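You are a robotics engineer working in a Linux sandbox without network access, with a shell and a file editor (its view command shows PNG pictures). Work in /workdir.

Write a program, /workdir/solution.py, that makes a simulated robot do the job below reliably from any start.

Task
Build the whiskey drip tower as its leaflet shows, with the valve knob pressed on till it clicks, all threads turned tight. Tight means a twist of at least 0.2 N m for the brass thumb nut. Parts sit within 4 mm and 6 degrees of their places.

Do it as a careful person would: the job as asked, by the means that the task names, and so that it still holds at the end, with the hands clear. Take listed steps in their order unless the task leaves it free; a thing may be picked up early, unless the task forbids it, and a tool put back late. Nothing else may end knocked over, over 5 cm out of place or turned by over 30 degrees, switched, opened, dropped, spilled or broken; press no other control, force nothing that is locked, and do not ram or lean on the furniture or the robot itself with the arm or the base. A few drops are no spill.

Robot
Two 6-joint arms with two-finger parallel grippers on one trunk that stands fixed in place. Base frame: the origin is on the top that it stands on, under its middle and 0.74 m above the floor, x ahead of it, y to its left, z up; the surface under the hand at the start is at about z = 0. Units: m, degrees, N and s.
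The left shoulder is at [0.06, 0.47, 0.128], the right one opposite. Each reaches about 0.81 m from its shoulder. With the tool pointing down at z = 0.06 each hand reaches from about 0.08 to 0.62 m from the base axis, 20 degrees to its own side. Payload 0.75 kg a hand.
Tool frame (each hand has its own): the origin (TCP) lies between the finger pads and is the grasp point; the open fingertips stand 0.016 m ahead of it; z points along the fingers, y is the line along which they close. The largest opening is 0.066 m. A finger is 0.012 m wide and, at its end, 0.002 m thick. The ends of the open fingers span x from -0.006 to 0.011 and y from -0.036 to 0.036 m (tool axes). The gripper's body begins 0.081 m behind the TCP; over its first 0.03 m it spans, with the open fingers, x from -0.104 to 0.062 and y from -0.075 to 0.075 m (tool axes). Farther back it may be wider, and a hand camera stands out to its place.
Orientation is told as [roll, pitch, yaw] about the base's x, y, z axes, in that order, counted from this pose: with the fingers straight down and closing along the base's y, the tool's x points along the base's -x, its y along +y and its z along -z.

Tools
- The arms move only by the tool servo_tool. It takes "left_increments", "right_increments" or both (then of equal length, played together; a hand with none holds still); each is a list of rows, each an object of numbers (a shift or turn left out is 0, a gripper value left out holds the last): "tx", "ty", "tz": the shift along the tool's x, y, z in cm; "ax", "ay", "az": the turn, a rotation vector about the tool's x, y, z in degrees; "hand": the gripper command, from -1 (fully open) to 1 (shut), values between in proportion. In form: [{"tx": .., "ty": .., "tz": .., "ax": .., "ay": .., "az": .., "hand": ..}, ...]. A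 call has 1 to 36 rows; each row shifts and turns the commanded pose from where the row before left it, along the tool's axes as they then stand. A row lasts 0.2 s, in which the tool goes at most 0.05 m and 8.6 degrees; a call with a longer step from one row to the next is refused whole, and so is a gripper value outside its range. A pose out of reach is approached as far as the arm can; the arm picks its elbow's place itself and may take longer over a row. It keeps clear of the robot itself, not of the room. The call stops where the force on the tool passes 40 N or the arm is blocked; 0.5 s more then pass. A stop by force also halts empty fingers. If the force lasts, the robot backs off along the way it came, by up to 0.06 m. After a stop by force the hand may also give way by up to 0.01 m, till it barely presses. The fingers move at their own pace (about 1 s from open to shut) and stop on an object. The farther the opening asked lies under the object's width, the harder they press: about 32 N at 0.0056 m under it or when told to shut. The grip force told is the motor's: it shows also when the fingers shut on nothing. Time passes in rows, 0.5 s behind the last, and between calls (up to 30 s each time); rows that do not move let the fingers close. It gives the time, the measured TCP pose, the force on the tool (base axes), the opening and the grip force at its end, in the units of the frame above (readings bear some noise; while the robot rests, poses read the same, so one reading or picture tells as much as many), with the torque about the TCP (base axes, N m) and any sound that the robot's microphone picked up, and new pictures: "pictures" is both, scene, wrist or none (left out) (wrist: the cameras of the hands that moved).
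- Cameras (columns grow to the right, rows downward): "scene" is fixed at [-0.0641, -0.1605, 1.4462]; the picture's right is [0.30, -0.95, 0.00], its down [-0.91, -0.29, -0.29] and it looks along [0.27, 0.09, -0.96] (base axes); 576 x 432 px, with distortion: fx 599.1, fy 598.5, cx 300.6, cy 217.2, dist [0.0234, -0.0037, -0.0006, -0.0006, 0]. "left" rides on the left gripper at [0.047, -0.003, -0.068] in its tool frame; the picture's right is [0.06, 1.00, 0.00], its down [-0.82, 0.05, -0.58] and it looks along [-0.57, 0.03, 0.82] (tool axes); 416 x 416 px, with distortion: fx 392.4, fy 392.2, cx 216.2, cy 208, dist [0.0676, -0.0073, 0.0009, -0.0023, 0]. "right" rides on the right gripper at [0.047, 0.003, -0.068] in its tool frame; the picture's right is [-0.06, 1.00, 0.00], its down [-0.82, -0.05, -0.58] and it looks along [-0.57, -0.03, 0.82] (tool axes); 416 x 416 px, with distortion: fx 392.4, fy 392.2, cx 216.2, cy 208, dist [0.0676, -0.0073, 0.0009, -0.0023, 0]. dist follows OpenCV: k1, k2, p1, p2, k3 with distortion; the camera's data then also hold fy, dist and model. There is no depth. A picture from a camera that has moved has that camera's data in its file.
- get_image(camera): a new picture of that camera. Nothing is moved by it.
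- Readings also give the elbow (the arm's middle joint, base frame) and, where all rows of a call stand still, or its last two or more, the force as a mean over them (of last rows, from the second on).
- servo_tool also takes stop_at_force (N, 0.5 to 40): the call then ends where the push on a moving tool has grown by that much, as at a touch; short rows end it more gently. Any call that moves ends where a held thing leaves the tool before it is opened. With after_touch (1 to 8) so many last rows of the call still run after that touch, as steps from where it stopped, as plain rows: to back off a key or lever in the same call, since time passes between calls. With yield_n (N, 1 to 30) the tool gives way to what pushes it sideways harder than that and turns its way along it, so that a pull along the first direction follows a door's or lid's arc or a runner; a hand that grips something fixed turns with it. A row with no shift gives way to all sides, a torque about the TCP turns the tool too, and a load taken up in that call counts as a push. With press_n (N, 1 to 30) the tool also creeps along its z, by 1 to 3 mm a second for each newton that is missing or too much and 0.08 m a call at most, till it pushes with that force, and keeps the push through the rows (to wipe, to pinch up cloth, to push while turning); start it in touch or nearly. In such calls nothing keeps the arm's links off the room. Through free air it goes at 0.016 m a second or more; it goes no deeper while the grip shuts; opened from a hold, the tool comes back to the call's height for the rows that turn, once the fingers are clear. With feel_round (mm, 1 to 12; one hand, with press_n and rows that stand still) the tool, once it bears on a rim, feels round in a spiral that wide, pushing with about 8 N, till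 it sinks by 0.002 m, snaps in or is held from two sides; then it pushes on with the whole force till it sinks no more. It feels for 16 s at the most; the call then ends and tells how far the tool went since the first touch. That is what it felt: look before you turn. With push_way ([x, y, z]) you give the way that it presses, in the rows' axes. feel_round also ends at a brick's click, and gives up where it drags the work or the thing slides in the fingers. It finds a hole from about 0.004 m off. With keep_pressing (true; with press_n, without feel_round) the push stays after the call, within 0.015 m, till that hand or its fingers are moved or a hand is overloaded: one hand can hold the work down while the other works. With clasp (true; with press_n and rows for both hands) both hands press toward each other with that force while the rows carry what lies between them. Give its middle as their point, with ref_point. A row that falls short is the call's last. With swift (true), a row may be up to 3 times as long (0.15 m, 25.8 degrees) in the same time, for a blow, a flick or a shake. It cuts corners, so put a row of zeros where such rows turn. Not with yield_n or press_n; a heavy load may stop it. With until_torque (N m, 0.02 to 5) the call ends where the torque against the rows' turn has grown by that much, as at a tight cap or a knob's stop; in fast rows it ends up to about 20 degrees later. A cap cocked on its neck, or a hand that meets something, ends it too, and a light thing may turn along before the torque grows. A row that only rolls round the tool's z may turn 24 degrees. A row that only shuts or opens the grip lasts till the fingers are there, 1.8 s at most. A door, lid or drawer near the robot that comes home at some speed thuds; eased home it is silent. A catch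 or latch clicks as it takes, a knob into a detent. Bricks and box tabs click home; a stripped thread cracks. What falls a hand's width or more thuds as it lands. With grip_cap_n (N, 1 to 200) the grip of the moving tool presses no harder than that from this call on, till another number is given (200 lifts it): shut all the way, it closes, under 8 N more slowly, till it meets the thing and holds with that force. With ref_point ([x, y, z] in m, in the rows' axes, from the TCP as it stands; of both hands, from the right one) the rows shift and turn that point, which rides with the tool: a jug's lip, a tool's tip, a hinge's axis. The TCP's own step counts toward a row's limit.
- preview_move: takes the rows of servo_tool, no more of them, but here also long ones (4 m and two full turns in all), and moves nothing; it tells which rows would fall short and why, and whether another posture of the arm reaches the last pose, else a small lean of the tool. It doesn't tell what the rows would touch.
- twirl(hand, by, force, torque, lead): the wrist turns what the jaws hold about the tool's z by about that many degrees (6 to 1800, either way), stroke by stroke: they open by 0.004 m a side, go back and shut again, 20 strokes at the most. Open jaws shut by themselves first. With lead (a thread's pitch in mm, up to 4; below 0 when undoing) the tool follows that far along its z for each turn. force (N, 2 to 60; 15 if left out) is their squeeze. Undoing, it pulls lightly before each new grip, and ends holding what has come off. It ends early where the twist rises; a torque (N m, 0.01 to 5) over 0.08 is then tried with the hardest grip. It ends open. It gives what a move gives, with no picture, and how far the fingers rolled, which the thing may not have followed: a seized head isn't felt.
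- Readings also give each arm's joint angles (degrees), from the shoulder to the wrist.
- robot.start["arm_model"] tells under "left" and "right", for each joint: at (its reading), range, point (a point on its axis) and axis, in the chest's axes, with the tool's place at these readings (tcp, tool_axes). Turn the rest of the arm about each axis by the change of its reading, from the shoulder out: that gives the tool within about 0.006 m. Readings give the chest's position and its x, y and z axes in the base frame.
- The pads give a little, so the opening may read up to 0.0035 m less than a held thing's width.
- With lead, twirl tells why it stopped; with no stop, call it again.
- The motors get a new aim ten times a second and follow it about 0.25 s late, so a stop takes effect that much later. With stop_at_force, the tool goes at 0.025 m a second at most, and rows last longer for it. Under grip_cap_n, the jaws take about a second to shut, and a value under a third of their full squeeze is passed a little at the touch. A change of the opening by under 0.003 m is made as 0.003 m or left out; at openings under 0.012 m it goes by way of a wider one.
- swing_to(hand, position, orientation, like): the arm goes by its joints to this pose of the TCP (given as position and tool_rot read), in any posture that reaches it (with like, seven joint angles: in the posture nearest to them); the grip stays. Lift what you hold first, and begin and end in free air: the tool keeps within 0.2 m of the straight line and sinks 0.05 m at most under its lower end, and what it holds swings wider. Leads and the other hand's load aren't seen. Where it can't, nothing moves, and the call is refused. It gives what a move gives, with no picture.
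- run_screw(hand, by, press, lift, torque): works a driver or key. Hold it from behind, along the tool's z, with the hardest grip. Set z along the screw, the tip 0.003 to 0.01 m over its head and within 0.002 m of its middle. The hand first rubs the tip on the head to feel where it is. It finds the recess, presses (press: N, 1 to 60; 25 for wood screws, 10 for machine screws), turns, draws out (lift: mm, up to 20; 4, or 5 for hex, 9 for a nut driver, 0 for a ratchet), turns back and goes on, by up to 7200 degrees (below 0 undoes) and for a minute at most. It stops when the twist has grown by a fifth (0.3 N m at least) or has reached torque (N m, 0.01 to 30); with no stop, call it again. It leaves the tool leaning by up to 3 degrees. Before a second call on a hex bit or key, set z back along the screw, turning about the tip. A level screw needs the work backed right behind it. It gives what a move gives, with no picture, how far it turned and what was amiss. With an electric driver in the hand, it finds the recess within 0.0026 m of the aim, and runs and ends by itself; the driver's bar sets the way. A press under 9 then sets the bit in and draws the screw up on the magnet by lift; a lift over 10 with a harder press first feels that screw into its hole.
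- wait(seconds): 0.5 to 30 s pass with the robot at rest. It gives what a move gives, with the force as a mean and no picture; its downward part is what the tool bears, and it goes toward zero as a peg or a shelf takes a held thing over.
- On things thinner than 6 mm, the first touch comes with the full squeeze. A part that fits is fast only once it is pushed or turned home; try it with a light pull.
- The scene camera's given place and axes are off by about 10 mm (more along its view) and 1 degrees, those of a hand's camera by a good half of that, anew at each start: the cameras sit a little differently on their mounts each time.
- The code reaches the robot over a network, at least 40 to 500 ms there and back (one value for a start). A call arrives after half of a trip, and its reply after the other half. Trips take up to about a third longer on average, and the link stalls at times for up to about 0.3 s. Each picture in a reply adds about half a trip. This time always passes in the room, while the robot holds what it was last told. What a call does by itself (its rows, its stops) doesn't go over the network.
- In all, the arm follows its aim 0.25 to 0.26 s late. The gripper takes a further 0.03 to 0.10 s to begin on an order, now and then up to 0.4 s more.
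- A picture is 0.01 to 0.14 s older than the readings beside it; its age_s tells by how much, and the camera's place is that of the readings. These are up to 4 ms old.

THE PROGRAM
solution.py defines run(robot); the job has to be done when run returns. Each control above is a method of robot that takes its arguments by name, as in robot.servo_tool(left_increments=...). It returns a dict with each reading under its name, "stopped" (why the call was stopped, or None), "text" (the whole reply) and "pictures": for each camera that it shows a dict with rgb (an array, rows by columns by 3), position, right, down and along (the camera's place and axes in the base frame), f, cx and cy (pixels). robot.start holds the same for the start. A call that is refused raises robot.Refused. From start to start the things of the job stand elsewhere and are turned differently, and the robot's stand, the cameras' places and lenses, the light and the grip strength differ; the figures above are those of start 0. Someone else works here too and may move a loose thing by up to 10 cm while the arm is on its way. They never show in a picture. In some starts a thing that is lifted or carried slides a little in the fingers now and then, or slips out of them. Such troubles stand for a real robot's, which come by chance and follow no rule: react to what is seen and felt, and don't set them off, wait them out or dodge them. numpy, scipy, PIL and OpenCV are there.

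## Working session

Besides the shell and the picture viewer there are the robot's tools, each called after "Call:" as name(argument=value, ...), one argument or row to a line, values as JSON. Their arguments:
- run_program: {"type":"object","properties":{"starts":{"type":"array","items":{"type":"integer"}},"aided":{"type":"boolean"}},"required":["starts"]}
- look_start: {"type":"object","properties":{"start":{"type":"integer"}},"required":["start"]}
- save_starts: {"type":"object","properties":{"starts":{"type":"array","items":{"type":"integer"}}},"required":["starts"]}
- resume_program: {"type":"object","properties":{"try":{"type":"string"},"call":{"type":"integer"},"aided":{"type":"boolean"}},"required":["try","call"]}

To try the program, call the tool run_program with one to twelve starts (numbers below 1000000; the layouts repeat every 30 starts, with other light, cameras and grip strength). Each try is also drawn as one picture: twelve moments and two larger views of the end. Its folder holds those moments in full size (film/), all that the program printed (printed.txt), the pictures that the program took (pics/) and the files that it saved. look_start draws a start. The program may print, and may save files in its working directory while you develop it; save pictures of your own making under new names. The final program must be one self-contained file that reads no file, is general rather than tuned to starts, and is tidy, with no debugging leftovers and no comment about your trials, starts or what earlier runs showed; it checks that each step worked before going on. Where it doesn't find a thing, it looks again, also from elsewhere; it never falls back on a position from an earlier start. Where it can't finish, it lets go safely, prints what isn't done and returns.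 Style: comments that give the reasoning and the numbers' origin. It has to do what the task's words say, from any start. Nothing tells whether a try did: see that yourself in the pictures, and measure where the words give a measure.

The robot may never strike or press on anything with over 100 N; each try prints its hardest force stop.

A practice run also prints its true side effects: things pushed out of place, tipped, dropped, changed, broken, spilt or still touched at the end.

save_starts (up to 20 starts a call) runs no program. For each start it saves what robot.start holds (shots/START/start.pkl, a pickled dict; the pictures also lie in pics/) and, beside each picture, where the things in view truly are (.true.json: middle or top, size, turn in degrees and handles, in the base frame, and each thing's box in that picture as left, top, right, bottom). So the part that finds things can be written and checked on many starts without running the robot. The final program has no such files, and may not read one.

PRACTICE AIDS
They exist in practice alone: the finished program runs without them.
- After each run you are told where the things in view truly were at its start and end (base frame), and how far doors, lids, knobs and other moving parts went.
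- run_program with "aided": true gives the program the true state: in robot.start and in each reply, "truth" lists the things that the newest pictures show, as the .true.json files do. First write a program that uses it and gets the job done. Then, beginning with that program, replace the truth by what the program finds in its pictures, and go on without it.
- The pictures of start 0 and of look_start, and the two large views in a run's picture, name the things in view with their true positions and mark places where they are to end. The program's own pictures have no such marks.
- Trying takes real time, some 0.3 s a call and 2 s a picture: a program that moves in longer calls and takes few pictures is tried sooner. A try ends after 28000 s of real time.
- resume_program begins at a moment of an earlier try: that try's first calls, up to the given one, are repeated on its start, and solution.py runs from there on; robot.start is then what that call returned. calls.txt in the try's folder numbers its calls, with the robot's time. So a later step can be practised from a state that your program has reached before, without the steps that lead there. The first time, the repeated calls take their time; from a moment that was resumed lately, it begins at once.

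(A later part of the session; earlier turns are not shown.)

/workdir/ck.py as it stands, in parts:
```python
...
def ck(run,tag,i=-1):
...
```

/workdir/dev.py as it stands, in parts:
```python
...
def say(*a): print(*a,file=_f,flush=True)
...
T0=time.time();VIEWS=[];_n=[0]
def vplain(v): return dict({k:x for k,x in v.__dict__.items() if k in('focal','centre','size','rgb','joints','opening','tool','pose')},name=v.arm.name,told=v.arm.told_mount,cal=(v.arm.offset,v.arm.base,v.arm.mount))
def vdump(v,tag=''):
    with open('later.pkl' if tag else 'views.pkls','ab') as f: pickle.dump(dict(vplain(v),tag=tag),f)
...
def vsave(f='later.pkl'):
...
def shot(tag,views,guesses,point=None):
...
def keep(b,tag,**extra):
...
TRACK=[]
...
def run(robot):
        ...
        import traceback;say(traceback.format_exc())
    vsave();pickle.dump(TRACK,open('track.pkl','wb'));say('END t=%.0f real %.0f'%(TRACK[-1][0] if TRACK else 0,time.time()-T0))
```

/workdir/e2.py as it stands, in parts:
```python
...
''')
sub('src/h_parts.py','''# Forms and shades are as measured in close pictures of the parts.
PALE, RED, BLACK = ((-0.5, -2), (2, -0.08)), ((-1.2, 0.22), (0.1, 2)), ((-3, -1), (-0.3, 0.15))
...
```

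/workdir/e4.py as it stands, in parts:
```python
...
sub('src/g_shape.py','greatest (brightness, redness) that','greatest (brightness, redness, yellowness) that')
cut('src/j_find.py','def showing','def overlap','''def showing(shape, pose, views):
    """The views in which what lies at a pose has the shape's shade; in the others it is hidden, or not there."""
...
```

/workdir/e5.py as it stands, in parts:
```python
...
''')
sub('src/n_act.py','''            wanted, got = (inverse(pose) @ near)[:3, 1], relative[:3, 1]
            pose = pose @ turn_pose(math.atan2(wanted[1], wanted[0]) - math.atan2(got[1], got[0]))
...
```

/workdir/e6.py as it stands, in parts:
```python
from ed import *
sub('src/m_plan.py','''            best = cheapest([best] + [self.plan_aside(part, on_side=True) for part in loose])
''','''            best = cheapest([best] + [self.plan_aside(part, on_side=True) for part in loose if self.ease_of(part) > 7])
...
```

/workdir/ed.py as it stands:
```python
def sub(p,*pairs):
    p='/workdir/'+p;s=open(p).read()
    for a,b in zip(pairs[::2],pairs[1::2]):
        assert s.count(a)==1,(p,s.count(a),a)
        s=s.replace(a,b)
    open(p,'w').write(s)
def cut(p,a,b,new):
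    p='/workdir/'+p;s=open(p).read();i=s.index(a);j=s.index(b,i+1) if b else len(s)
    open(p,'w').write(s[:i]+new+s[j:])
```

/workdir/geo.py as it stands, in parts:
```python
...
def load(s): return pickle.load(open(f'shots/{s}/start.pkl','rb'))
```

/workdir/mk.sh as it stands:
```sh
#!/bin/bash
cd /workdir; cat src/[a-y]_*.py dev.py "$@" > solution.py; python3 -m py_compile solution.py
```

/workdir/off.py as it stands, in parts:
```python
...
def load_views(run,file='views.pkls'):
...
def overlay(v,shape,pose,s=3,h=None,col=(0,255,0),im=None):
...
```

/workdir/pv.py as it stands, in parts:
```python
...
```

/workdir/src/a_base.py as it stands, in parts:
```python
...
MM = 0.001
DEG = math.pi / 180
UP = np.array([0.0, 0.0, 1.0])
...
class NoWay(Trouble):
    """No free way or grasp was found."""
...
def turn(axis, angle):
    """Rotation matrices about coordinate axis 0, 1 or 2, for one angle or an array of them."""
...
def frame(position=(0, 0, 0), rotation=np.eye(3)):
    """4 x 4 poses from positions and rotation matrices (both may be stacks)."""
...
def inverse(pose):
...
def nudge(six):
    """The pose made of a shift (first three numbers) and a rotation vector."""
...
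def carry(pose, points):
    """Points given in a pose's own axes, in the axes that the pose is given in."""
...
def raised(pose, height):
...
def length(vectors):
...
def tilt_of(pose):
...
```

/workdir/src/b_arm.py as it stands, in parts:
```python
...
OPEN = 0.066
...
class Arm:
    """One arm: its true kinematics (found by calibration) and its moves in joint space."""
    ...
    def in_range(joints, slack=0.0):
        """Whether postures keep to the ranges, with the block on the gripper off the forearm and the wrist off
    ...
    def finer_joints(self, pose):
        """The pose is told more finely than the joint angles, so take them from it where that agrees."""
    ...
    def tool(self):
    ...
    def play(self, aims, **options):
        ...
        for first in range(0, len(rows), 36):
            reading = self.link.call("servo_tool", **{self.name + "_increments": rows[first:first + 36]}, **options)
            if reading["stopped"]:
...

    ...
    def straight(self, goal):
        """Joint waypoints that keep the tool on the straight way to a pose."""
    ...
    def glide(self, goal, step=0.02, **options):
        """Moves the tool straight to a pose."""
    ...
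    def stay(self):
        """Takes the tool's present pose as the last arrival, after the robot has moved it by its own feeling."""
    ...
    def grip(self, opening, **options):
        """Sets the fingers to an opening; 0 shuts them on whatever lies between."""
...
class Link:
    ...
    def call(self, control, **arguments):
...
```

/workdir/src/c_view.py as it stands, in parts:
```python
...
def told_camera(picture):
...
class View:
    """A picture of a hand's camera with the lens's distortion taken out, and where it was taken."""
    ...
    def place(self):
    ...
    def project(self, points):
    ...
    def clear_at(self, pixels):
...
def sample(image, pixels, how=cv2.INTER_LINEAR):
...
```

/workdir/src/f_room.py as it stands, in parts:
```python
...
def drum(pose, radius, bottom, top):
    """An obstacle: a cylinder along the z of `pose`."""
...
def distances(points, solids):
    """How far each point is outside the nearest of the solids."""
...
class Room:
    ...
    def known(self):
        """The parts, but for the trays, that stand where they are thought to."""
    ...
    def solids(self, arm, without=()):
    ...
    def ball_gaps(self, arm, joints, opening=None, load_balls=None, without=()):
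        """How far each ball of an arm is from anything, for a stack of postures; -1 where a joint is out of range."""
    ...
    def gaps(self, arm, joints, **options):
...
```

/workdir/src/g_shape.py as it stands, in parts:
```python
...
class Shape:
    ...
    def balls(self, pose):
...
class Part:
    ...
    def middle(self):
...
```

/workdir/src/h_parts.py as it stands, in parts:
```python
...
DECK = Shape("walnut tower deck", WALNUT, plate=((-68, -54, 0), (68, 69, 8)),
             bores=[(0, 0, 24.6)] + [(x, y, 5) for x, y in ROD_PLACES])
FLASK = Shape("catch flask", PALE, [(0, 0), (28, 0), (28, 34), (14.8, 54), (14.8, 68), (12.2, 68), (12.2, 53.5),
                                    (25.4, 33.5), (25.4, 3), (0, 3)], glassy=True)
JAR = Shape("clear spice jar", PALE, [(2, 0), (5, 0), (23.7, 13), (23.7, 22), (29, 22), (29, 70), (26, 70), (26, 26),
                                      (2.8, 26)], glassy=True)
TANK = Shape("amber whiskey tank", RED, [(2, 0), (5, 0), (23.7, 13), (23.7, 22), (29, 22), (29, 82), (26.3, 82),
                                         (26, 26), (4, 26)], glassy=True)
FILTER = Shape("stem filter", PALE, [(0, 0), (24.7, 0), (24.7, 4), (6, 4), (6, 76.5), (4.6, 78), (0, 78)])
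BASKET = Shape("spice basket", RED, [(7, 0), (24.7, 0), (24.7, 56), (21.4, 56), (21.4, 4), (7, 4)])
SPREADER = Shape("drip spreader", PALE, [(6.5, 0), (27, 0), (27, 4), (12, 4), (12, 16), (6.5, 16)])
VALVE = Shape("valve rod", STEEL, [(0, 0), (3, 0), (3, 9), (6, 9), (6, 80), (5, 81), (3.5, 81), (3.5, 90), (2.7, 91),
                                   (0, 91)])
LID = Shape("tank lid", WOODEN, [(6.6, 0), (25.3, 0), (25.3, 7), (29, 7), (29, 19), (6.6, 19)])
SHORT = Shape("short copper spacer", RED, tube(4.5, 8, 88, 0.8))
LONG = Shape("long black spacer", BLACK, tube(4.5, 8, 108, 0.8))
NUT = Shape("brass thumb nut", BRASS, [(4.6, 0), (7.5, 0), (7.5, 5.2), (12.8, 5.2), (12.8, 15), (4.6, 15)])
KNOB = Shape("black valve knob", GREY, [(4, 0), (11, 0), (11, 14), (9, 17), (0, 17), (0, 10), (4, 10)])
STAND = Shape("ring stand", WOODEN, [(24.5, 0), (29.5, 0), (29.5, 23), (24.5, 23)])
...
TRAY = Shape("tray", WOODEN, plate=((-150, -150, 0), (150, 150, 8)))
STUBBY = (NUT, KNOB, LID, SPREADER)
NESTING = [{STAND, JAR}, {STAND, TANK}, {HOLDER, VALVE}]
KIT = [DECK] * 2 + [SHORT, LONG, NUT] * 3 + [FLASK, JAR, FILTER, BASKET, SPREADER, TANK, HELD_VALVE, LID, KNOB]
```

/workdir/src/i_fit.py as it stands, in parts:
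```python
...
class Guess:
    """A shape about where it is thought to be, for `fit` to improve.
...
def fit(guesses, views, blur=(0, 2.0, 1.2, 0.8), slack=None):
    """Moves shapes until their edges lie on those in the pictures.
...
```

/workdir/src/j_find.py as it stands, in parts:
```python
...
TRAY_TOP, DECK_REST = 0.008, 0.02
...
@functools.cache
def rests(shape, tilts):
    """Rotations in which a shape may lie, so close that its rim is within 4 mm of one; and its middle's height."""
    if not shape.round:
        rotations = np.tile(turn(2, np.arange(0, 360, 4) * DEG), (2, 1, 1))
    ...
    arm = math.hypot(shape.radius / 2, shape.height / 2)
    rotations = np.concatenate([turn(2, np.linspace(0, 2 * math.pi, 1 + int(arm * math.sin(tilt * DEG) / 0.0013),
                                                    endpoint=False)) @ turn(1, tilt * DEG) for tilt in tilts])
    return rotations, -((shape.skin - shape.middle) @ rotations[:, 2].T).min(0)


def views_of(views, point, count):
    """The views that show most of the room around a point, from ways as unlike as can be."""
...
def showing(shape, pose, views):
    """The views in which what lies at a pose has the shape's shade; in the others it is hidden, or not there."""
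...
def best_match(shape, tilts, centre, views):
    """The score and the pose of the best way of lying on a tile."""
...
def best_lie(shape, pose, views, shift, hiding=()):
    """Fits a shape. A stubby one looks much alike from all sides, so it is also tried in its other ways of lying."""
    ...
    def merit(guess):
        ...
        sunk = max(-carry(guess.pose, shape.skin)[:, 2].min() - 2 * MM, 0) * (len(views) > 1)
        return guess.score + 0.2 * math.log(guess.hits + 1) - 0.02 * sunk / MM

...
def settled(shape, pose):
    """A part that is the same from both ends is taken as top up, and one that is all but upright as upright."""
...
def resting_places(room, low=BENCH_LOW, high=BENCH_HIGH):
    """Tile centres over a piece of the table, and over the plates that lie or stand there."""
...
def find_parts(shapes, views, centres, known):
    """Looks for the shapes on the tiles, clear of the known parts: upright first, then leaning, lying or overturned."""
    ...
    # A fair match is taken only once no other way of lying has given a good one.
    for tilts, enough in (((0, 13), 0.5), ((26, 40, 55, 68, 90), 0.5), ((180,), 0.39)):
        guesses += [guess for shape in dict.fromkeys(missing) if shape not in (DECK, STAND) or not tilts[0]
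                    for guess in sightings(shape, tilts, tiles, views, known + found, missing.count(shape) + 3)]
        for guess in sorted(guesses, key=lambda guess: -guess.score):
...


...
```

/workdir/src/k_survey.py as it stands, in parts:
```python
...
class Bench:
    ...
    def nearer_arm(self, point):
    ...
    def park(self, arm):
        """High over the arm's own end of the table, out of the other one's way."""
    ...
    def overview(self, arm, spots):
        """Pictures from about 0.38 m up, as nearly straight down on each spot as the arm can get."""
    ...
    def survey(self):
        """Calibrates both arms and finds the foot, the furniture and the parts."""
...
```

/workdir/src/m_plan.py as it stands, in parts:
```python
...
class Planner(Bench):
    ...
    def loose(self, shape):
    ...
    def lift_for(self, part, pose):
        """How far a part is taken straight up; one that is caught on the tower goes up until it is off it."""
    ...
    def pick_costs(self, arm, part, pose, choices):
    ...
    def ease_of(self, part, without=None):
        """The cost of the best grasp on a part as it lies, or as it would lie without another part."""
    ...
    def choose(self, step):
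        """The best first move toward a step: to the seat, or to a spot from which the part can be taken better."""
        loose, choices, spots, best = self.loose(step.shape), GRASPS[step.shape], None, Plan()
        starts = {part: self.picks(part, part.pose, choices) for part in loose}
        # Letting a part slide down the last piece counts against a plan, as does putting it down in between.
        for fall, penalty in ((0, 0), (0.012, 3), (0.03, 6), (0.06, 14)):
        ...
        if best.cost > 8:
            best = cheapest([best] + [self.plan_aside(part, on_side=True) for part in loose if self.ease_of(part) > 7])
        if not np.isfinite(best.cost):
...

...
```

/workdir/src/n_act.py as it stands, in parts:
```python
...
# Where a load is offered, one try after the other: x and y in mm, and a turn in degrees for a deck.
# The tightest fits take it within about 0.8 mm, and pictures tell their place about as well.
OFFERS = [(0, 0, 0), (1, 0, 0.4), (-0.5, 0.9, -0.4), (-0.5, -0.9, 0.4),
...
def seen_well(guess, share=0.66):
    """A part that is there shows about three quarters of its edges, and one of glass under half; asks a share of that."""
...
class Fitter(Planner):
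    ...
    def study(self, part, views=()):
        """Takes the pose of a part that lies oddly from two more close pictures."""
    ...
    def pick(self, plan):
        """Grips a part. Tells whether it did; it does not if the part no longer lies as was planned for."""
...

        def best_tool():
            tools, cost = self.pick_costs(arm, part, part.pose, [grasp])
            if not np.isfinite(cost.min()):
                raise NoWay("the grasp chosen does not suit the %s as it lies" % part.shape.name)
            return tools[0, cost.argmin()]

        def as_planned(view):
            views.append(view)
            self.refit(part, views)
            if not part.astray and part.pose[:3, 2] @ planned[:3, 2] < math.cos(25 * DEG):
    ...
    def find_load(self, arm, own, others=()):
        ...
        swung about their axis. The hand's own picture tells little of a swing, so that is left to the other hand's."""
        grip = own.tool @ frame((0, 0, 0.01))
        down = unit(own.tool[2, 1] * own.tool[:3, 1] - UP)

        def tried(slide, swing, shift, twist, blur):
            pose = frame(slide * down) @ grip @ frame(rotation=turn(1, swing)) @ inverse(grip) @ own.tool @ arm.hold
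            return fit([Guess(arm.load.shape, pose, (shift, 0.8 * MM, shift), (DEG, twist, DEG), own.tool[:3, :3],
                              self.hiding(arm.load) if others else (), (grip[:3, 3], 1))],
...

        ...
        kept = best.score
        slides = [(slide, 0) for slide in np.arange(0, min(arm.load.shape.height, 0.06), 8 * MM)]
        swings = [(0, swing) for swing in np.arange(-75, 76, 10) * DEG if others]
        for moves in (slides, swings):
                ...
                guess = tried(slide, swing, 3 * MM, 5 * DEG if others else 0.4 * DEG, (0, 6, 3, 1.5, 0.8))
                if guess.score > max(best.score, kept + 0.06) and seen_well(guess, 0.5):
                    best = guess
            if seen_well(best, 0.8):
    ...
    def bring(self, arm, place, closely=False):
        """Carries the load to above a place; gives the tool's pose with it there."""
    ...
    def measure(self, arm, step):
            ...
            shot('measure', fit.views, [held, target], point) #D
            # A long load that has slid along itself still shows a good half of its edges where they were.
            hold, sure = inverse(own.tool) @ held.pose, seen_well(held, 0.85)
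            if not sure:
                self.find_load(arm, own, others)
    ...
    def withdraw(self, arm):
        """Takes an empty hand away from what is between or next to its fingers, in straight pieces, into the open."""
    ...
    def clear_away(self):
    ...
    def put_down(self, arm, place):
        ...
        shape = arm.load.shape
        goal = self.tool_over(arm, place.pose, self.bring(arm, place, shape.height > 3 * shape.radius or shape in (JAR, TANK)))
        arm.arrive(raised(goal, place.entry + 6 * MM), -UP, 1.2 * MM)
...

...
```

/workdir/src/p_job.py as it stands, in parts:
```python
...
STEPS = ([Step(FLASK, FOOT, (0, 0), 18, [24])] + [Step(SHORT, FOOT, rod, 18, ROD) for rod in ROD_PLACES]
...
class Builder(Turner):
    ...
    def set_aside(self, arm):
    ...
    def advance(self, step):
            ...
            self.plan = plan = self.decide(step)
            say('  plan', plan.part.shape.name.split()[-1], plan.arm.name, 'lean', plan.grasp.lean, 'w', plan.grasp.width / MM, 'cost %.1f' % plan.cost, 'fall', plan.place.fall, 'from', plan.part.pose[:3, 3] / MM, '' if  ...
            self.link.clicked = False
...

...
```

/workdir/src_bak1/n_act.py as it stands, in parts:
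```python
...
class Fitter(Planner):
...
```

View /workdir/v/a.png

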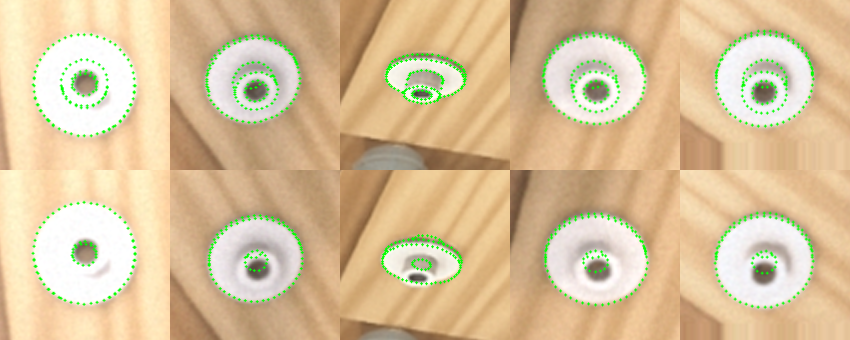

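```bash
cd /workdir && cat > e1.py <<'E'
from ed import *
sub('src/n_act.py',
'''        def best_tool():
            tools, cost = self.pick_costs(arm, part, part.pose, [grasp])
            if not np.isfinite(cost.min()):
                raise NoWay("the grasp chosen does not suit the %s as it lies" % part.shape.name)
            return tools[0, cost.argmin()]
''','''        def best_tool():
            # A grasp at the edge of what can be done is kept if the part is within a picture's error of where it was.
            near = length(carry(part.pose - planned, [(0, 0, 0), (0, 0, 0.06)])).max() < 3 * MM
            for pose in (part.pose, planned)[:1 + near]:
                tools, cost = self.pick_costs(arm, part, pose, [grasp])
                if np.isfinite(cost.min()):
                    return tools[0, cost.argmin()]
            raise NoWay("the grasp chosen does not suit the %s as it lies" % part.shape.name)
''',
'''                if guess.score > max(best.score, kept + 0.06) and seen_well(guess, 0.5):
''','''                if (guess.score > max(best.score, kept + 0.06) and seen_well(guess, 0.5)
                        and distances(grip[None, :3, 3], shape.solids(guess.pose)) < 6 * MM):
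''',
'''        slides = [(slide, 0) for slide in np.arange(0, min(arm.load.shape.height, 0.06), 8 * MM)]
''','''        slides = [(slide, 0) for slide in np.arange(0, 0.06 if shape in SLENDER else MM, 8 * MM)]
''',
'''        grip = own.tool @ frame((0, 0, 0.01))
        down''','''        shape, grip = arm.load.shape, own.tool @ frame((0, 0, 0.01))
        down''',
'fit([Guess(arm.load.shape, pose, (shift','fit([Guess(shape, pose, (shift',
'seen_well(held, 0.85)\n','seen_well(held, 0.85 if load.shape in SLENDER else 0.6)\n',
'# A long load that','# A slender load that',
'shape.height > 3 * shape.radius or shape in (JAR, TANK)','shape in (*SLENDER, JAR, TANK)')
sub('src/h_parts.py','STUBBY = (NUT, KNOB, LID, SPREADER)','STUBBY, SLENDER = (NUT, KNOB, LID, SPREADER), (SHORT, LONG, FILTER, VALVE)')
sub('src/j_find.py','guess.score + 0.2 * math.log(guess.hits + 1)','guess.score + 0.6 * math.log(guess.hits + 1)')
sub('src/m_plan.py','for part in loose if self.ease_of(part) > 7])','for part in loose\n                                      if self.failed or self.ease_of(part) > 7])')
E
PYTHONPATH=. python3 e1.py
cat > job_drop.py <<'E'
LAST=20
def run(robot):
    import types
    m=sys.modules.setdefault(__name__,types.ModuleType(__name__));m.__dict__.update({k:v for k,v in globals().items() if isinstance(v,type)})
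    try: run1(robot)
    except Exception:
        import traceback;say(traceback.format_exc())
    say('END t=%.0f real %.0f'%(TRACK[-1][0] if TRACK else 0,time.time()-T0))
TRUE=[]
def look2(self):
    r=self.link.robot.get_image(camera=self.name);picture=r["pictures"][self.name]
    t=r.get('truth');TRUE.append(t['things'] if isinstance(t,dict) and 'things' in t else t)
    return View(picture,self,self.finer_joints(told_camera(picture)@inverse(self.told_mount)))
Arm.look=look2
def truth_of(b,part,near):
    nm={'black valve knob':'valve knob'}.get(part.shape.name,part.shape.name);c={}
    for T in TRUE:
        for t in T or []:
            if t['name']==nm and 'centre' in t and all(length(p.middle-t['centre'])>.012 for p in b.room.parts if p is not part and p.shape is part.shape): c[tuple(t['centre'])]=t
    return min(c.values(),key=lambda t:length(t['centre']-near),default=None)
def run1(robot):
    n=int(os.getcwd().split('_start')[-1]);rng=np.random.default_rng(n)
    b=Builder(robot);b.survey();vsave('views.pkl');VIEWS.clear();keep(b,'done');say('truth form',str(TRUE[-1])[:300])
    shapes=[NUT,NUT,KNOB,LID,SPREADER,VALVE,FILTER,BASKET,SHORT,LONG,FLASK,JAR,TANK,DECK]
    done=set()
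    for k in rng.permutation(len(shapes))[:COUNT]:
        sh=shapes[k];step=[s for s in STEPS if s.shape is sh][0];say('STEP',k,sh.name,'t=%.0f'%b.link.reading['t']);b.failed=[]
        try:
            b.clear_away()
            hide=[p for p in b.loose(sh) if p in done]
            b.loose=lambda s:[p for p in b.room.parts if p.shape is s and not p.fitted and p not in hide]
            plan=b.choose(step);part,arm=plan.part,plan.arm;done.add(part)
            if not b.pick(plan): say('  NOPICK');b.room.parts.remove(part) if part.astray else 0;continue
            start=part.middle
            arm.glide(raised(arm.tool,rng.uniform(.025,.04)));p=arm.tool@arm.hold
            rows=[dict(zip(('tx','ty','tz'),map(float,.3*UP@arm.tool[:3,:3])),hand=float(np.clip(1-2*(arm.grasp.width+.003)/OPEN,-1,1)))]*4
            b.link.call('servo_tool',**{arm.name+'_increments':rows});arm.stay();arm.load=None
            part.pose=frame(p[:3,3]*(1,1,0));part.astray=True;arm.grip(min(OPEN,arm.grasp.width+.008));b.withdraw(arm);b.park(arm)
            TRUE.clear();around=part.middle;a=min(b.arms,key=lambda a:length(a.shoulder-around))
            b.room.unseen=[drum(frame(around*(1,1,0)),.14,0,sh.height+DECK_REST)]
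            V=b.overview(a,[around[:2]+.07*turn(2,x)[:2,0] for x in np.arange(5)*72*DEG]);b.room.unseen=[]
            t=truth_of(b,part,around)
            if t is None:
                b.park(a);TRUE.append(robot.get_image(camera='scene').get('truth'));t=truth_of(b,part,around)
            say('  DROP',sh.name,start/MM,t and (t['centre'],t['tilt'],t['foot_top_z']))
            if t is None: b.room.parts.remove(part);continue
            c=np.array(t['centre']);part.pose=frame(c)@frame(-sh.middle)
            if b.nearer_arm(c) is not a: b.park(a);a=b.nearer_arm(c)
            W=b.watch(a,c,[part],(.17,.22,.3),(35,50,70));TRUE[:-len(W)]=[];t=truth_of(b,part,c) or t;c=np.array(t['centre'])
            U=W+views_of(V,c,3)
            R=[turn(2,h*DEG)@turn(1,x*DEG) for h in range(0,360,12 if t['tilt']%178>2 else 360) for x in {t['tilt']}] if sh.round else [turn(2,h*DEG)@turn(1,t['tilt']*DEG)@turn(2,(t['yaw']-h)*DEG) for h in range(0,360,30)]
            g=max((fit([Guess(sh,frame(c,r)@frame(-sh.middle),2*MM,4*DEG)],U)[0] for r in R),key=lambda g:g.score)
            say('  true fit %.2f tilt %.0f'%(g.score,tilt_of(g.pose)/DEG),(carry(g.pose,sh.middle)-c)/MM);shot('true',U,[g])
            part.pose,part.astray=settled(sh,g.pose),False
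            del b.loose;keep(b,'drop%d'%k,V=[vplain(v) for v in V],W=[vplain(v) for v in W],truth=t,part=part,around=around)
            b.loose=lambda s:[part]
            for i in range(4 if tilt_of(part.pose)>6*DEG else 0):
                b.clear_away();plan=b.choose(step);arm=plan.arm
                say('  plan',plan.part.shape.name.split()[-1],arm.name,'lean',plan.grasp.lean,'w',plan.grasp.width/MM,'cost %.1f'%plan.cost,'' if plan.place.final else ('RELAY',plan.place.pose[:3,3]/MM,round(tilt_of(plan.place.pose)/DEG)))
                if not b.pick(plan):
                    say('  MOVED',part.astray)
                    if part.astray: break
                    continue
                arm.glide(raised(arm.tool,b.lift_for(plan.part,arm.tool@arm.hold)))
                if plan.place.final:
                    b.bring(arm,plan.place,True);say('  GOOD');b.set_aside(arm);break
                b.put_down(arm,plan.place)
                if part.astray:
                    b.study(part);say('  after relay',part.astray,truth_of(b,part,part.middle))
                    if part.astray: break
        except Trouble as e:
            say('  TROUBLE',e);b.__dict__.pop('loose',0);keep(b,'trouble')
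            for i in range(2):
                with contextlib.suppress(Trouble): b.calm(step);break
            if any(a.load for a in b.arms): break
        b.__dict__.pop('loose',0);b.room.unseen=[]
COUNT=14
E
./mk.sh job_drop.py
```

```text
(no output)
```

Call:
run_program(
  starts=[1],
  aided=true,
)

```text
start 1: the program ran to its end; ended at 1195 s after 594 calls; force stops 1, the hardest at 42 N; side effects: none; picture: runs/048_start1/film.png
truly, at the start (base frame, m): tower foot middle [0.36, -0.059, 0.125], turned 89.0 degrees; catch flask middle [0.196, -0.179, 0.042], turned 159.0 degrees; short copper spacer middle [0.225, 0.125, 0.052], turned -90.0 degrees; long black spacer middle [0.275, 0.15, 0.062], turned -90.0 degrees; short copper spacer middle [0.225, 0.175, 0.052], turned -90.0 degrees; long black spacer middle [0.275, 0.2, 0.062], turned -90.0 degrees; short copper spacer middle [0.225, 0.225, 0.052], turned -90.0 degrees; walnut tower deck middle [0.408, 0.316, 0.024], turned -90.0 degrees; walnut tower deck middle [0.408, 0.164, 0.024], turned -90.0 degrees; clear spice jar middle [0.396, -0.255, 0.043], turned 51.0 degrees; stem filter middle [0.265, -0.51, 0.039], turned -141.0 degrees; spice basket middle [0.257, -0.342, 0.036], turned 89.0 degrees; drip spreader middle [0.529, -0.442, 0.008], turned 86.0 degrees; amber whiskey tank middle [0.13, -0.033, 0.041], turned 114.0 degrees; valve rod middle [0.431, -0.319, 0.057], turned -90.0 degrees; tank lid middle [0.369, -0.365, 0.018], turned 169.0 degrees
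truly, at the end (base frame, m): tower foot middle [0.36, -0.059, 0.125], turned 89.0 degrees; catch flask middle [0.194, -0.179, 0.042], turned 159.0 degrees; short copper spacer middle [0.225, 0.125, 0.052], turned -90.0 degrees; long black spacer middle [0.275, 0.15, 0.062], turned -90.0 degrees; short copper spacer middle [0.225, 0.175, 0.052], turned -90.0 degrees; long black spacer middle [0.275, 0.2, 0.062], turned -90.0 degrees; short copper spacer middle [0.225, 0.225, 0.052], turned -90.0 degrees; long black spacer middle [0.275, 0.25, 0.062], turned -96.0 degrees; walnut tower deck middle [0.408, 0.316, 0.024], turned -90.0 degrees; walnut tower deck middle [0.408, 0.164, 0.024], turned -90.0 degrees; clear spice jar middle [0.395, -0.255, 0.043], turned 50.0 degrees; stem filter middle [0.099, 0.133, 0.015], turned -152.0 degrees; spice basket middle [0.256, -0.342, 0.036], turned 89.0 degrees; drip spreader middle [0.529, -0.443, 0.008], turned 85.0 degrees; amber whiskey tank middle [0.129, -0.034, 0.041], turned 115.0 degrees; valve rod middle [0.431, -0.319, 0.057], turned -90.0 degrees
```

```bash
cd /workdir; grep -E '^STEP|DROP|true fit|plan|TROUBLE|GOOD|MOVED|NOPICK|Error|END|relay|!!' runs/048_start1/log.txt | cut -c1-150 | head -70
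```

```text
STEP 1 brass thumb nut t=206
  DROP brass thumb nut [122.34 224.59   8.02] None
STEP 10 catch flask t=286
  DROP catch flask [ 192.19 -178.48   42.85] ([0.194, -0.179, 0.042], 0, [0.008, 0.076])
  true fit 0.51 tilt 1 [-3.42  0.32  0.56]
STEP 7 spice basket t=347
  DROP spice basket [ 252.11 -342.59   35.71] ([0.256, -0.342, 0.036], 0, [0.008, 0.064])
  true fit 0.67 tilt 0 [-4.05 -0.6  -0.2 ]
STEP 9 long black spacer t=409
  DROP long black spacer [274.26 249.48  61.85] ([0.275, 0.25, 0.062], 0, [0.008, 0.116])
  true fit 0.84 tilt 0 [-0.98 -0.05  0.14]
STEP 13 walnut tower deck t=473
  DROP walnut tower deck [399.41 315.7   23.78] ([0.408, 0.316, 0.024], 0, [0.02, 0.028])
  true fit 0.90 tilt 0 [-8.06 -0.66 -0.06]
STEP 4 drip spreader t=533
  DROP drip spreader [ 524.46 -444.42    8.03] ([0.529, -0.443, 0.008], 0, [0.0, 0.016])
  true fit 0.69 tilt 0 [-5.15 -2.47 -0.3 ]
STEP 5 valve rod t=594
  DROP valve rod [ 426.76 -320.84   56.61] ([0.431, -0.319, 0.057], 0, [0.011, 0.102])
  true fit 0.65 tilt 0 [-4.04 -1.73 -0.38]
STEP 8 short copper spacer t=650
  DROP short copper spacer [223.54 124.98  51.76] ([0.225, 0.125, 0.052], 0, [0.008, 0.096])
  true fit 0.74 tilt 0 [-1.54  0.39  0.21]
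STEP 0 brass thumb nut t=720
  DROP brass thumb nut [205.74  23.11   7.93] None
STEP 2 black valve knob t=784
  DROP black valve knob [ 204.76 -426.94   16.61] None
STEP 12 amber whiskey tank t=826
  DROP amber whiskey tank [126.71 -32.58  41.68] ([0.129, -0.034, 0.041], 0, [0.0, 0.082])
  true fit 0.63 tilt 0 [-2.43  0.32  0.28]
STEP 11 clear spice jar t=887
  DROP clear spice jar [ 391.91 -256.29   43.5 ] ([0.395, -0.255, 0.043], 0, [0.008, 0.078])
  true fit 0.49 tilt 0 [-3.34 -1.01  0.19]
STEP 6 stem filter t=950
  DROP stem filter [ 259.28 -510.93   38.42] ([0.238, -0.441, 0.019], 98, [-0.019, 0.058])
  true fit 0.69 tilt 99 [-4.81 -1.51 -0.66]
  plan filter right lean 72 w 49.4 cost 6.0 ('RELAY', array([119.5 ,  96.23,  24.7 ]), 90)
  plan filter left lean 57 w 12.0 cost 0.6 
      !! t=1138 stopped in row 4 (left hand): the force on the tool passed its limit at 42 N (the readings are from after the stop); the commanded pos
  TROUBLE the left arm was stopped: stopped in row 4 (left hand): the force on the tool passed its limit at 42 N (the readings are from after the stop
STEP 3 tank lid t=1148
  DROP tank lid [ 364.46 -366.42   16.4 ] None
END t=1194 real 1090
```

```bash
cd /workdir && grep 'truth form' runs/048_start1/log.txt; awk '/^STEP 6/{on=1} /^STEP 3/{on=0} on' runs/048_start1/log.txt | cut -c1-140 | tail -22; ls runs/048_start1/pics | tail -4; python3 - <<'E'
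import json,glob
for f in sorted(glob.glob('/workdir/runs/048_start1/pics/*.true.json'))[-3:]:
    print(f,[t['name'].split()[-1] for t in json.load(open(f))['things']])
E
grep -n '113[0-9]\.' runs/048_start1/calls.txt | cut -c1-220
```

```text
truth form [{'name': 'tower foot', 'centre': [0.36, -0.059, 0.125], 'size': [0.18, 0.16, 0.25], 'yaw': 89.0, 'tilt': 0, 'foot_top_z': [0.0, 0.25]}, {'name': 'catch flask', 'centre': [0.196, -0.179, 0.042], 'size': [0.056, 0.056, 0.068], 'yaw': 159.0, 'tilt': 0, 'foot_top_z': [0.008, 0.076]}, {'name': 'short co
   in hand [0.1  0.   1.74] [-0.07  2.88 -0.2 ] score 0.82 0.82 2
      [39]
      arrive [-3.73 -0.4   6.47]
      arrive [1.8  1.24 6.48]
      arrive [2.17 2.66 6.55]
      arrive [0.47 1.8  2.46]
      go_on [ 1.05  0.02 -0.1 ] F [0.4 0.6 2.9]
      press [-0.08  1.93 -1.75] F [ 0.4 -0.8  5.4]
   refit [-3.38  0.58  1.85] z 25.9 tilt 96.8 score 0.42 0.49
      [40]
  plan filter left lean 57 w 12.0 cost 0.6 
   refit [-0.74  1.77 -0.57] z 25.3 tilt 104.9 score 0.67 0.67
      [41]
   refit [ 0.05 -0.2  -0.19] z 25.2 tilt 104.0 score 0.72 0.72
      [42]
      arrive [ 0.74 -1.21  2.43]
      arrive [ 0.34  1.67 -0.29]
      arrive [ 0.15 -1.44  0.72]
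      arrive [ 0.12 -0.1  -0.1 ]
      !! t=1138 stopped in row 4 (left hand): the force on the tool passed its limit at 42 N (the readings are from after the stop); the com
  TROUBLE the left arm was stopped: stopped in row 4 (left hand): the force on the tool passed its limit at 42 N (the readings are from afte
== keep trouble 1137.5 cpu 84 real 1042 ['340', '311']
646_right.json
646_right.png
648_scene.json
648_scene.png
559:559 1130.7 s servo_tool
560:560 1133.0 s servo_tool
561:561 1135.4 s servo_tool
562:562 1137.5 s servo_tool
563:563 1139.2 s wait
```

```bash
cd /workdir && cat > t55.py <<'E'
from ck import *
b,_=ck('048_start1','trouble');a=b.arms[0];print(a.joints/DEG,a.tool[:3,3]/MM,a.tool[:3,2]);p=b.loose(FILTER)[0];print(p.pose[:3,3]/MM,p.pose[:3,2],carry(inverse(p.pose),a.tool[:3,3])/MM)
g=b.room.ball_gaps(a,a.joints,without=[p]);print(np.argsort(g)[:5],np.sort(g)[:5]/MM,len(g))
g=b.room.ball_gaps(a,a.joints);print(np.argsort(g)[:5],np.sort(g)[:5]/MM,len(g))
E
python3 t55.py; ls runs/048_start1/film; python3 pv.py 048_start1 500 0.8 42
```

```text
[ 104.81    0.27  156.24 -116.02   34.13  149.89] [ 78.64 168.56  18.27] [ 0.34 -0.65 -0.68]
[114.31 100.38  25.16] [-0.45  0.86 -0.24] [-11.47  -3.05  76.35]
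[ 8 24  9 25 50] [3.44 3.57 5.41 5.55 7.21] 73
[ 8 24  9 25  0] [3.44 3.57 5.41 5.55 6.89] 73
00_0s.png
01_38s.png
02_72s.png
03_144s.png
04_238s.png
05_320s.png
06_444s.png
07_612s.png
08_784s.png
09_920s.png
10_1077s.png
11_1195s.png
```

View /workdir/v/a.png

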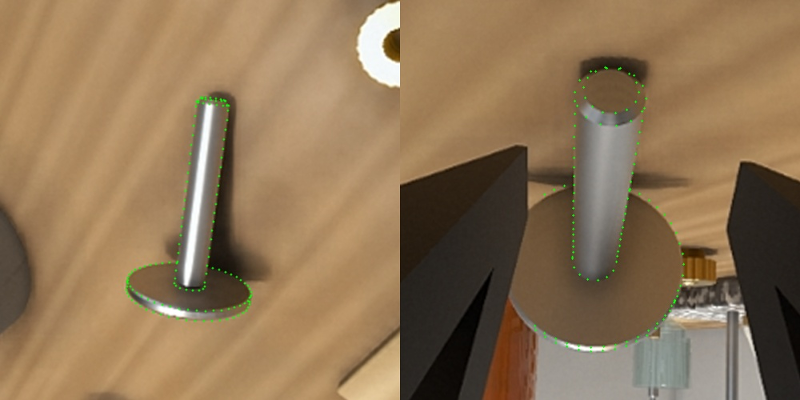

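```bash
cd /workdir && cat > e1.py <<'E'
from ed import *
sub('src/j_find.py',
'''def rests(shape, tilts):
    """Rotations in which a shape may lie, so close that its rim is within 4 mm of one; and its middle's height."""
''','''def rests(shape, tipped):
    """Rotations in which a shape may stand, or lie if it has tipped over, so close that its rim is within 4 mm of one;
    and its middle's height in each."""
''',
'''    rotations = np.concatenate([turn(2, np.linspace(0, 2 * math.pi, 1 + int(arm * math.sin(tilt * DEG) / 0.0013),
                                                    endpoint=False)) @ turn(1, tilt * DEG) for tilt in tilts])
''','''    tilts = np.linspace(0, 180, 1 + 2 * max(math.ceil(arm / 0.005), 6)) if tipped else np.array([0, 13])
    tilts = tilts[(tilts >= 20 * tipped) & (tilts <= (90 if shape in (SHORT, LONG) else 180))] * DEG
    rotations = np.concatenate([turn(2, np.linspace(0, 2 * math.pi, 1 + int(arm * math.sin(tilt) / 0.0013), endpoint=False))
                                @ turn(1, tilt) for tilt in tilts])
''',
'''    for tilts, enough in (((0, 13), 0.5), ((26, 40, 55, 68, 90), 0.5), ((180,), 0.39)):
        guesses += [guess for shape in dict.fromkeys(missing) if shape not in (DECK, STAND) or not tilts[0]
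''','''    for tipped, enough in ((False, 0.5), (True, 0.39)):
        guesses += [guess for shape in dict.fromkeys(missing) if shape not in (DECK, STAND) or not tipped
''')
import re
s=open('src/j_find.py').read().replace('shape, tilts','shape, tipped');open('src/j_find.py','w').write(s)
sub('job_drop.py',
'''            arm.glide(raised(arm.tool,rng.uniform(.025,.04)));p=arm.tool@arm.hold
''','''            arm.glide(raised(arm.tool,rng.uniform(.032,.045)))
            for i in range(30):
                m=carry(arm.tool@arm.hold,sh.middle);ang=rng.uniform(*((25,80) if sh in STUBBY else (3,10) if sh is DECK else (12,40)))*DEG*(1-i/40)
                goal=frame(m+np.r_[rng.normal(size=2)*.008,0])@nudge(np.r_[0,0,0,ang*turn(2,rng.uniform(0,7))[:,0]])@frame(-m)@arm.tool;path=arm.straight(goal)
                if arm.in_range(path).all() and abs(path[-1]-arm.joints).max()<1.6 and b.room.gaps(arm,path,load_balls=sh.balls(arm.hold)).min()>.004: arm.glide(goal);break
            p=arm.tool@arm.hold
''',
'''                b.park(a);TRUE.append(robot.get_image(camera='scene').get('truth'));t=truth_of(b,part,around)
''','''                F=find_parts([sh],V,resting_places(b.room,around[:2]-.15,around[:2]+.16),b.room.known())
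                if F: t=dict(centre=list(F[0].middle.round(4)),tilt=round(tilt_of(F[0].pose)/DEG),foot_top_z=None,yaw=0)
''',
'''            if t is None: b.room.parts.remove(part);continue
''','''            if t is None:
                del b.loose;keep(b,'drop%d'%k,V=[vplain(v) for v in V],W=[],truth=t,part=part,around=around);b.room.parts.remove(part);continue
''',
'''            say('  true fit''','''            if t['foot_top_z'] is None: g=best_lie(sh,g.pose,U,2*MM)
            say('  true fit''',
'LID,SPREADER,VALVE','LID,SPREADER,VALVE')
E
PYTHONPATH=. python3 e1.py; grep -n 'tipped' src/j_find.py | wc -l; cat > t56.py <<'E'
from ck import *
import off
r='047_start128';ar,V=load_views('runs/'+r,'later.pkl');b,_=ck(r,'trouble',0);tag=V[0].tag;W=[v for v in V if v.tag==tag];off.say=print
for s in KIT[4:]+[VALVE]: print(s.name,len(rests(s,True)[0]),end='; ')
t=time.time();c=np.array([.49,-.27]);find_parts([VALVE],W,resting_places(b.room,c-.15,c+.16),[p for p in b.room.known() if p.shape is not VALVE]);print(tag,len(W),time.time()-t)
E
python3 t56.py; ./mk.sh job_drop.py
```

```text
15
brass thumb nut 61; short copper spacer 208; long black spacer 299; brass thumb nut 61; short copper spacer 208; long black spacer 299; brass thumb nut 61; catch flask 290; clear spice jar 299; stem filter 363; spice basket 211; drip spreader 96; amber whiskey tank 383; valve rod in its holder 454; tank lid 103; black valve knob 62; valve rod 438;    found valve rod [ 620.95 -203.33   36.36] tilt 116 score 0.47
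search valve rod 3147 5 3.0762341022491455
```

```bash
cd /workdir && cat >> t56.py <<'E'
m=np.array([.469,-.235,.021]);near=views_of(W,m,8);s,p=best_match(VALVE,True,np.r_[m[:2],.004],near);print(s,carry(p,VALVE.middle),tilt_of(p)/DEG,len(near),len(showing(VALVE,p,near)))
def shades(shape,pose,views):
    inner=carry(pose, shape.middle + 0.7 * (shape.skin - shape.middle))
    for view in views:
        pixels = view.project(inner);pixels = pixels[view.clear_at(pixels)]
        if len(pixels):
            red, green, blue = (sample(view.soft, pixels[None])[0] - view.wood).T
            print('   ',np.median([(red + green + blue) / 3, red - blue, green - (red + blue) / 2], 1))
shades(VALVE,p,near);g=best_lie(VALVE,p,near,3*MM);print(g.score,tilt_of(g.pose)/DEG);shades(VALVE,g.pose,near)
cv2.imwrite('v/a.png',np.vstack([np.hstack([overlay(v,VALVE,x,1.3,200) for v in near]) for x in (p,g.pose)]))
E
python3 t56.py | tail -12
```

```text
brass thumb nut 61; short copper spacer 208; long black spacer 299; brass thumb nut 61; short copper spacer 208; long black spacer 299; brass thumb nut 61; catch flask 290; clear spice jar 299; stem filter 363; spice basket 211; drip spreader 96; amber whiskey tank 383; valve rod in its holder 454; tank lid 103; black valve knob 62; valve rod 438;    found valve rod [ 620.95 -203.33   36.36] tilt 116 score 0.47
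search valve rod 3147 5 2.9646413326263428
0.3287351778656126 [ 0.47 -0.23  0.05] 180.0 3 3
    [ 0.03 -0.17 -0.01]
    [ 0.02 -0.16 -0.02]
    [-0.05 -0.07 -0.02]
0.47022919462055207 173.02279595853065
    [ 0.04 -0.36 -0.05]
    [ 0.   -0.17 -0.01]
    [-0.07 -0.12 -0.03]
```

View /workdir/v/a.png

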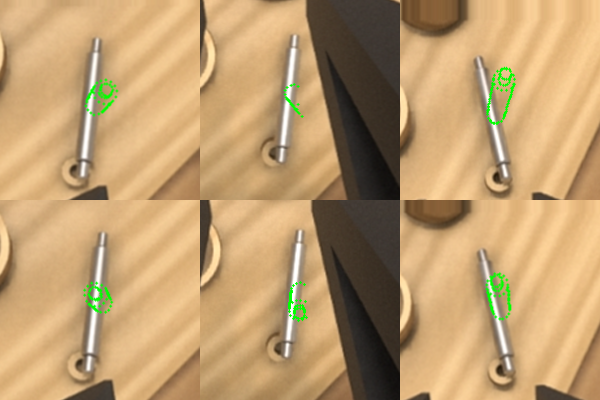

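```bash
cd /workdir && sed -i 's/^COUNT=14/COUNT=9/' job_drop.py && ./mk.sh job_drop.py
```

```text
(no output)
```

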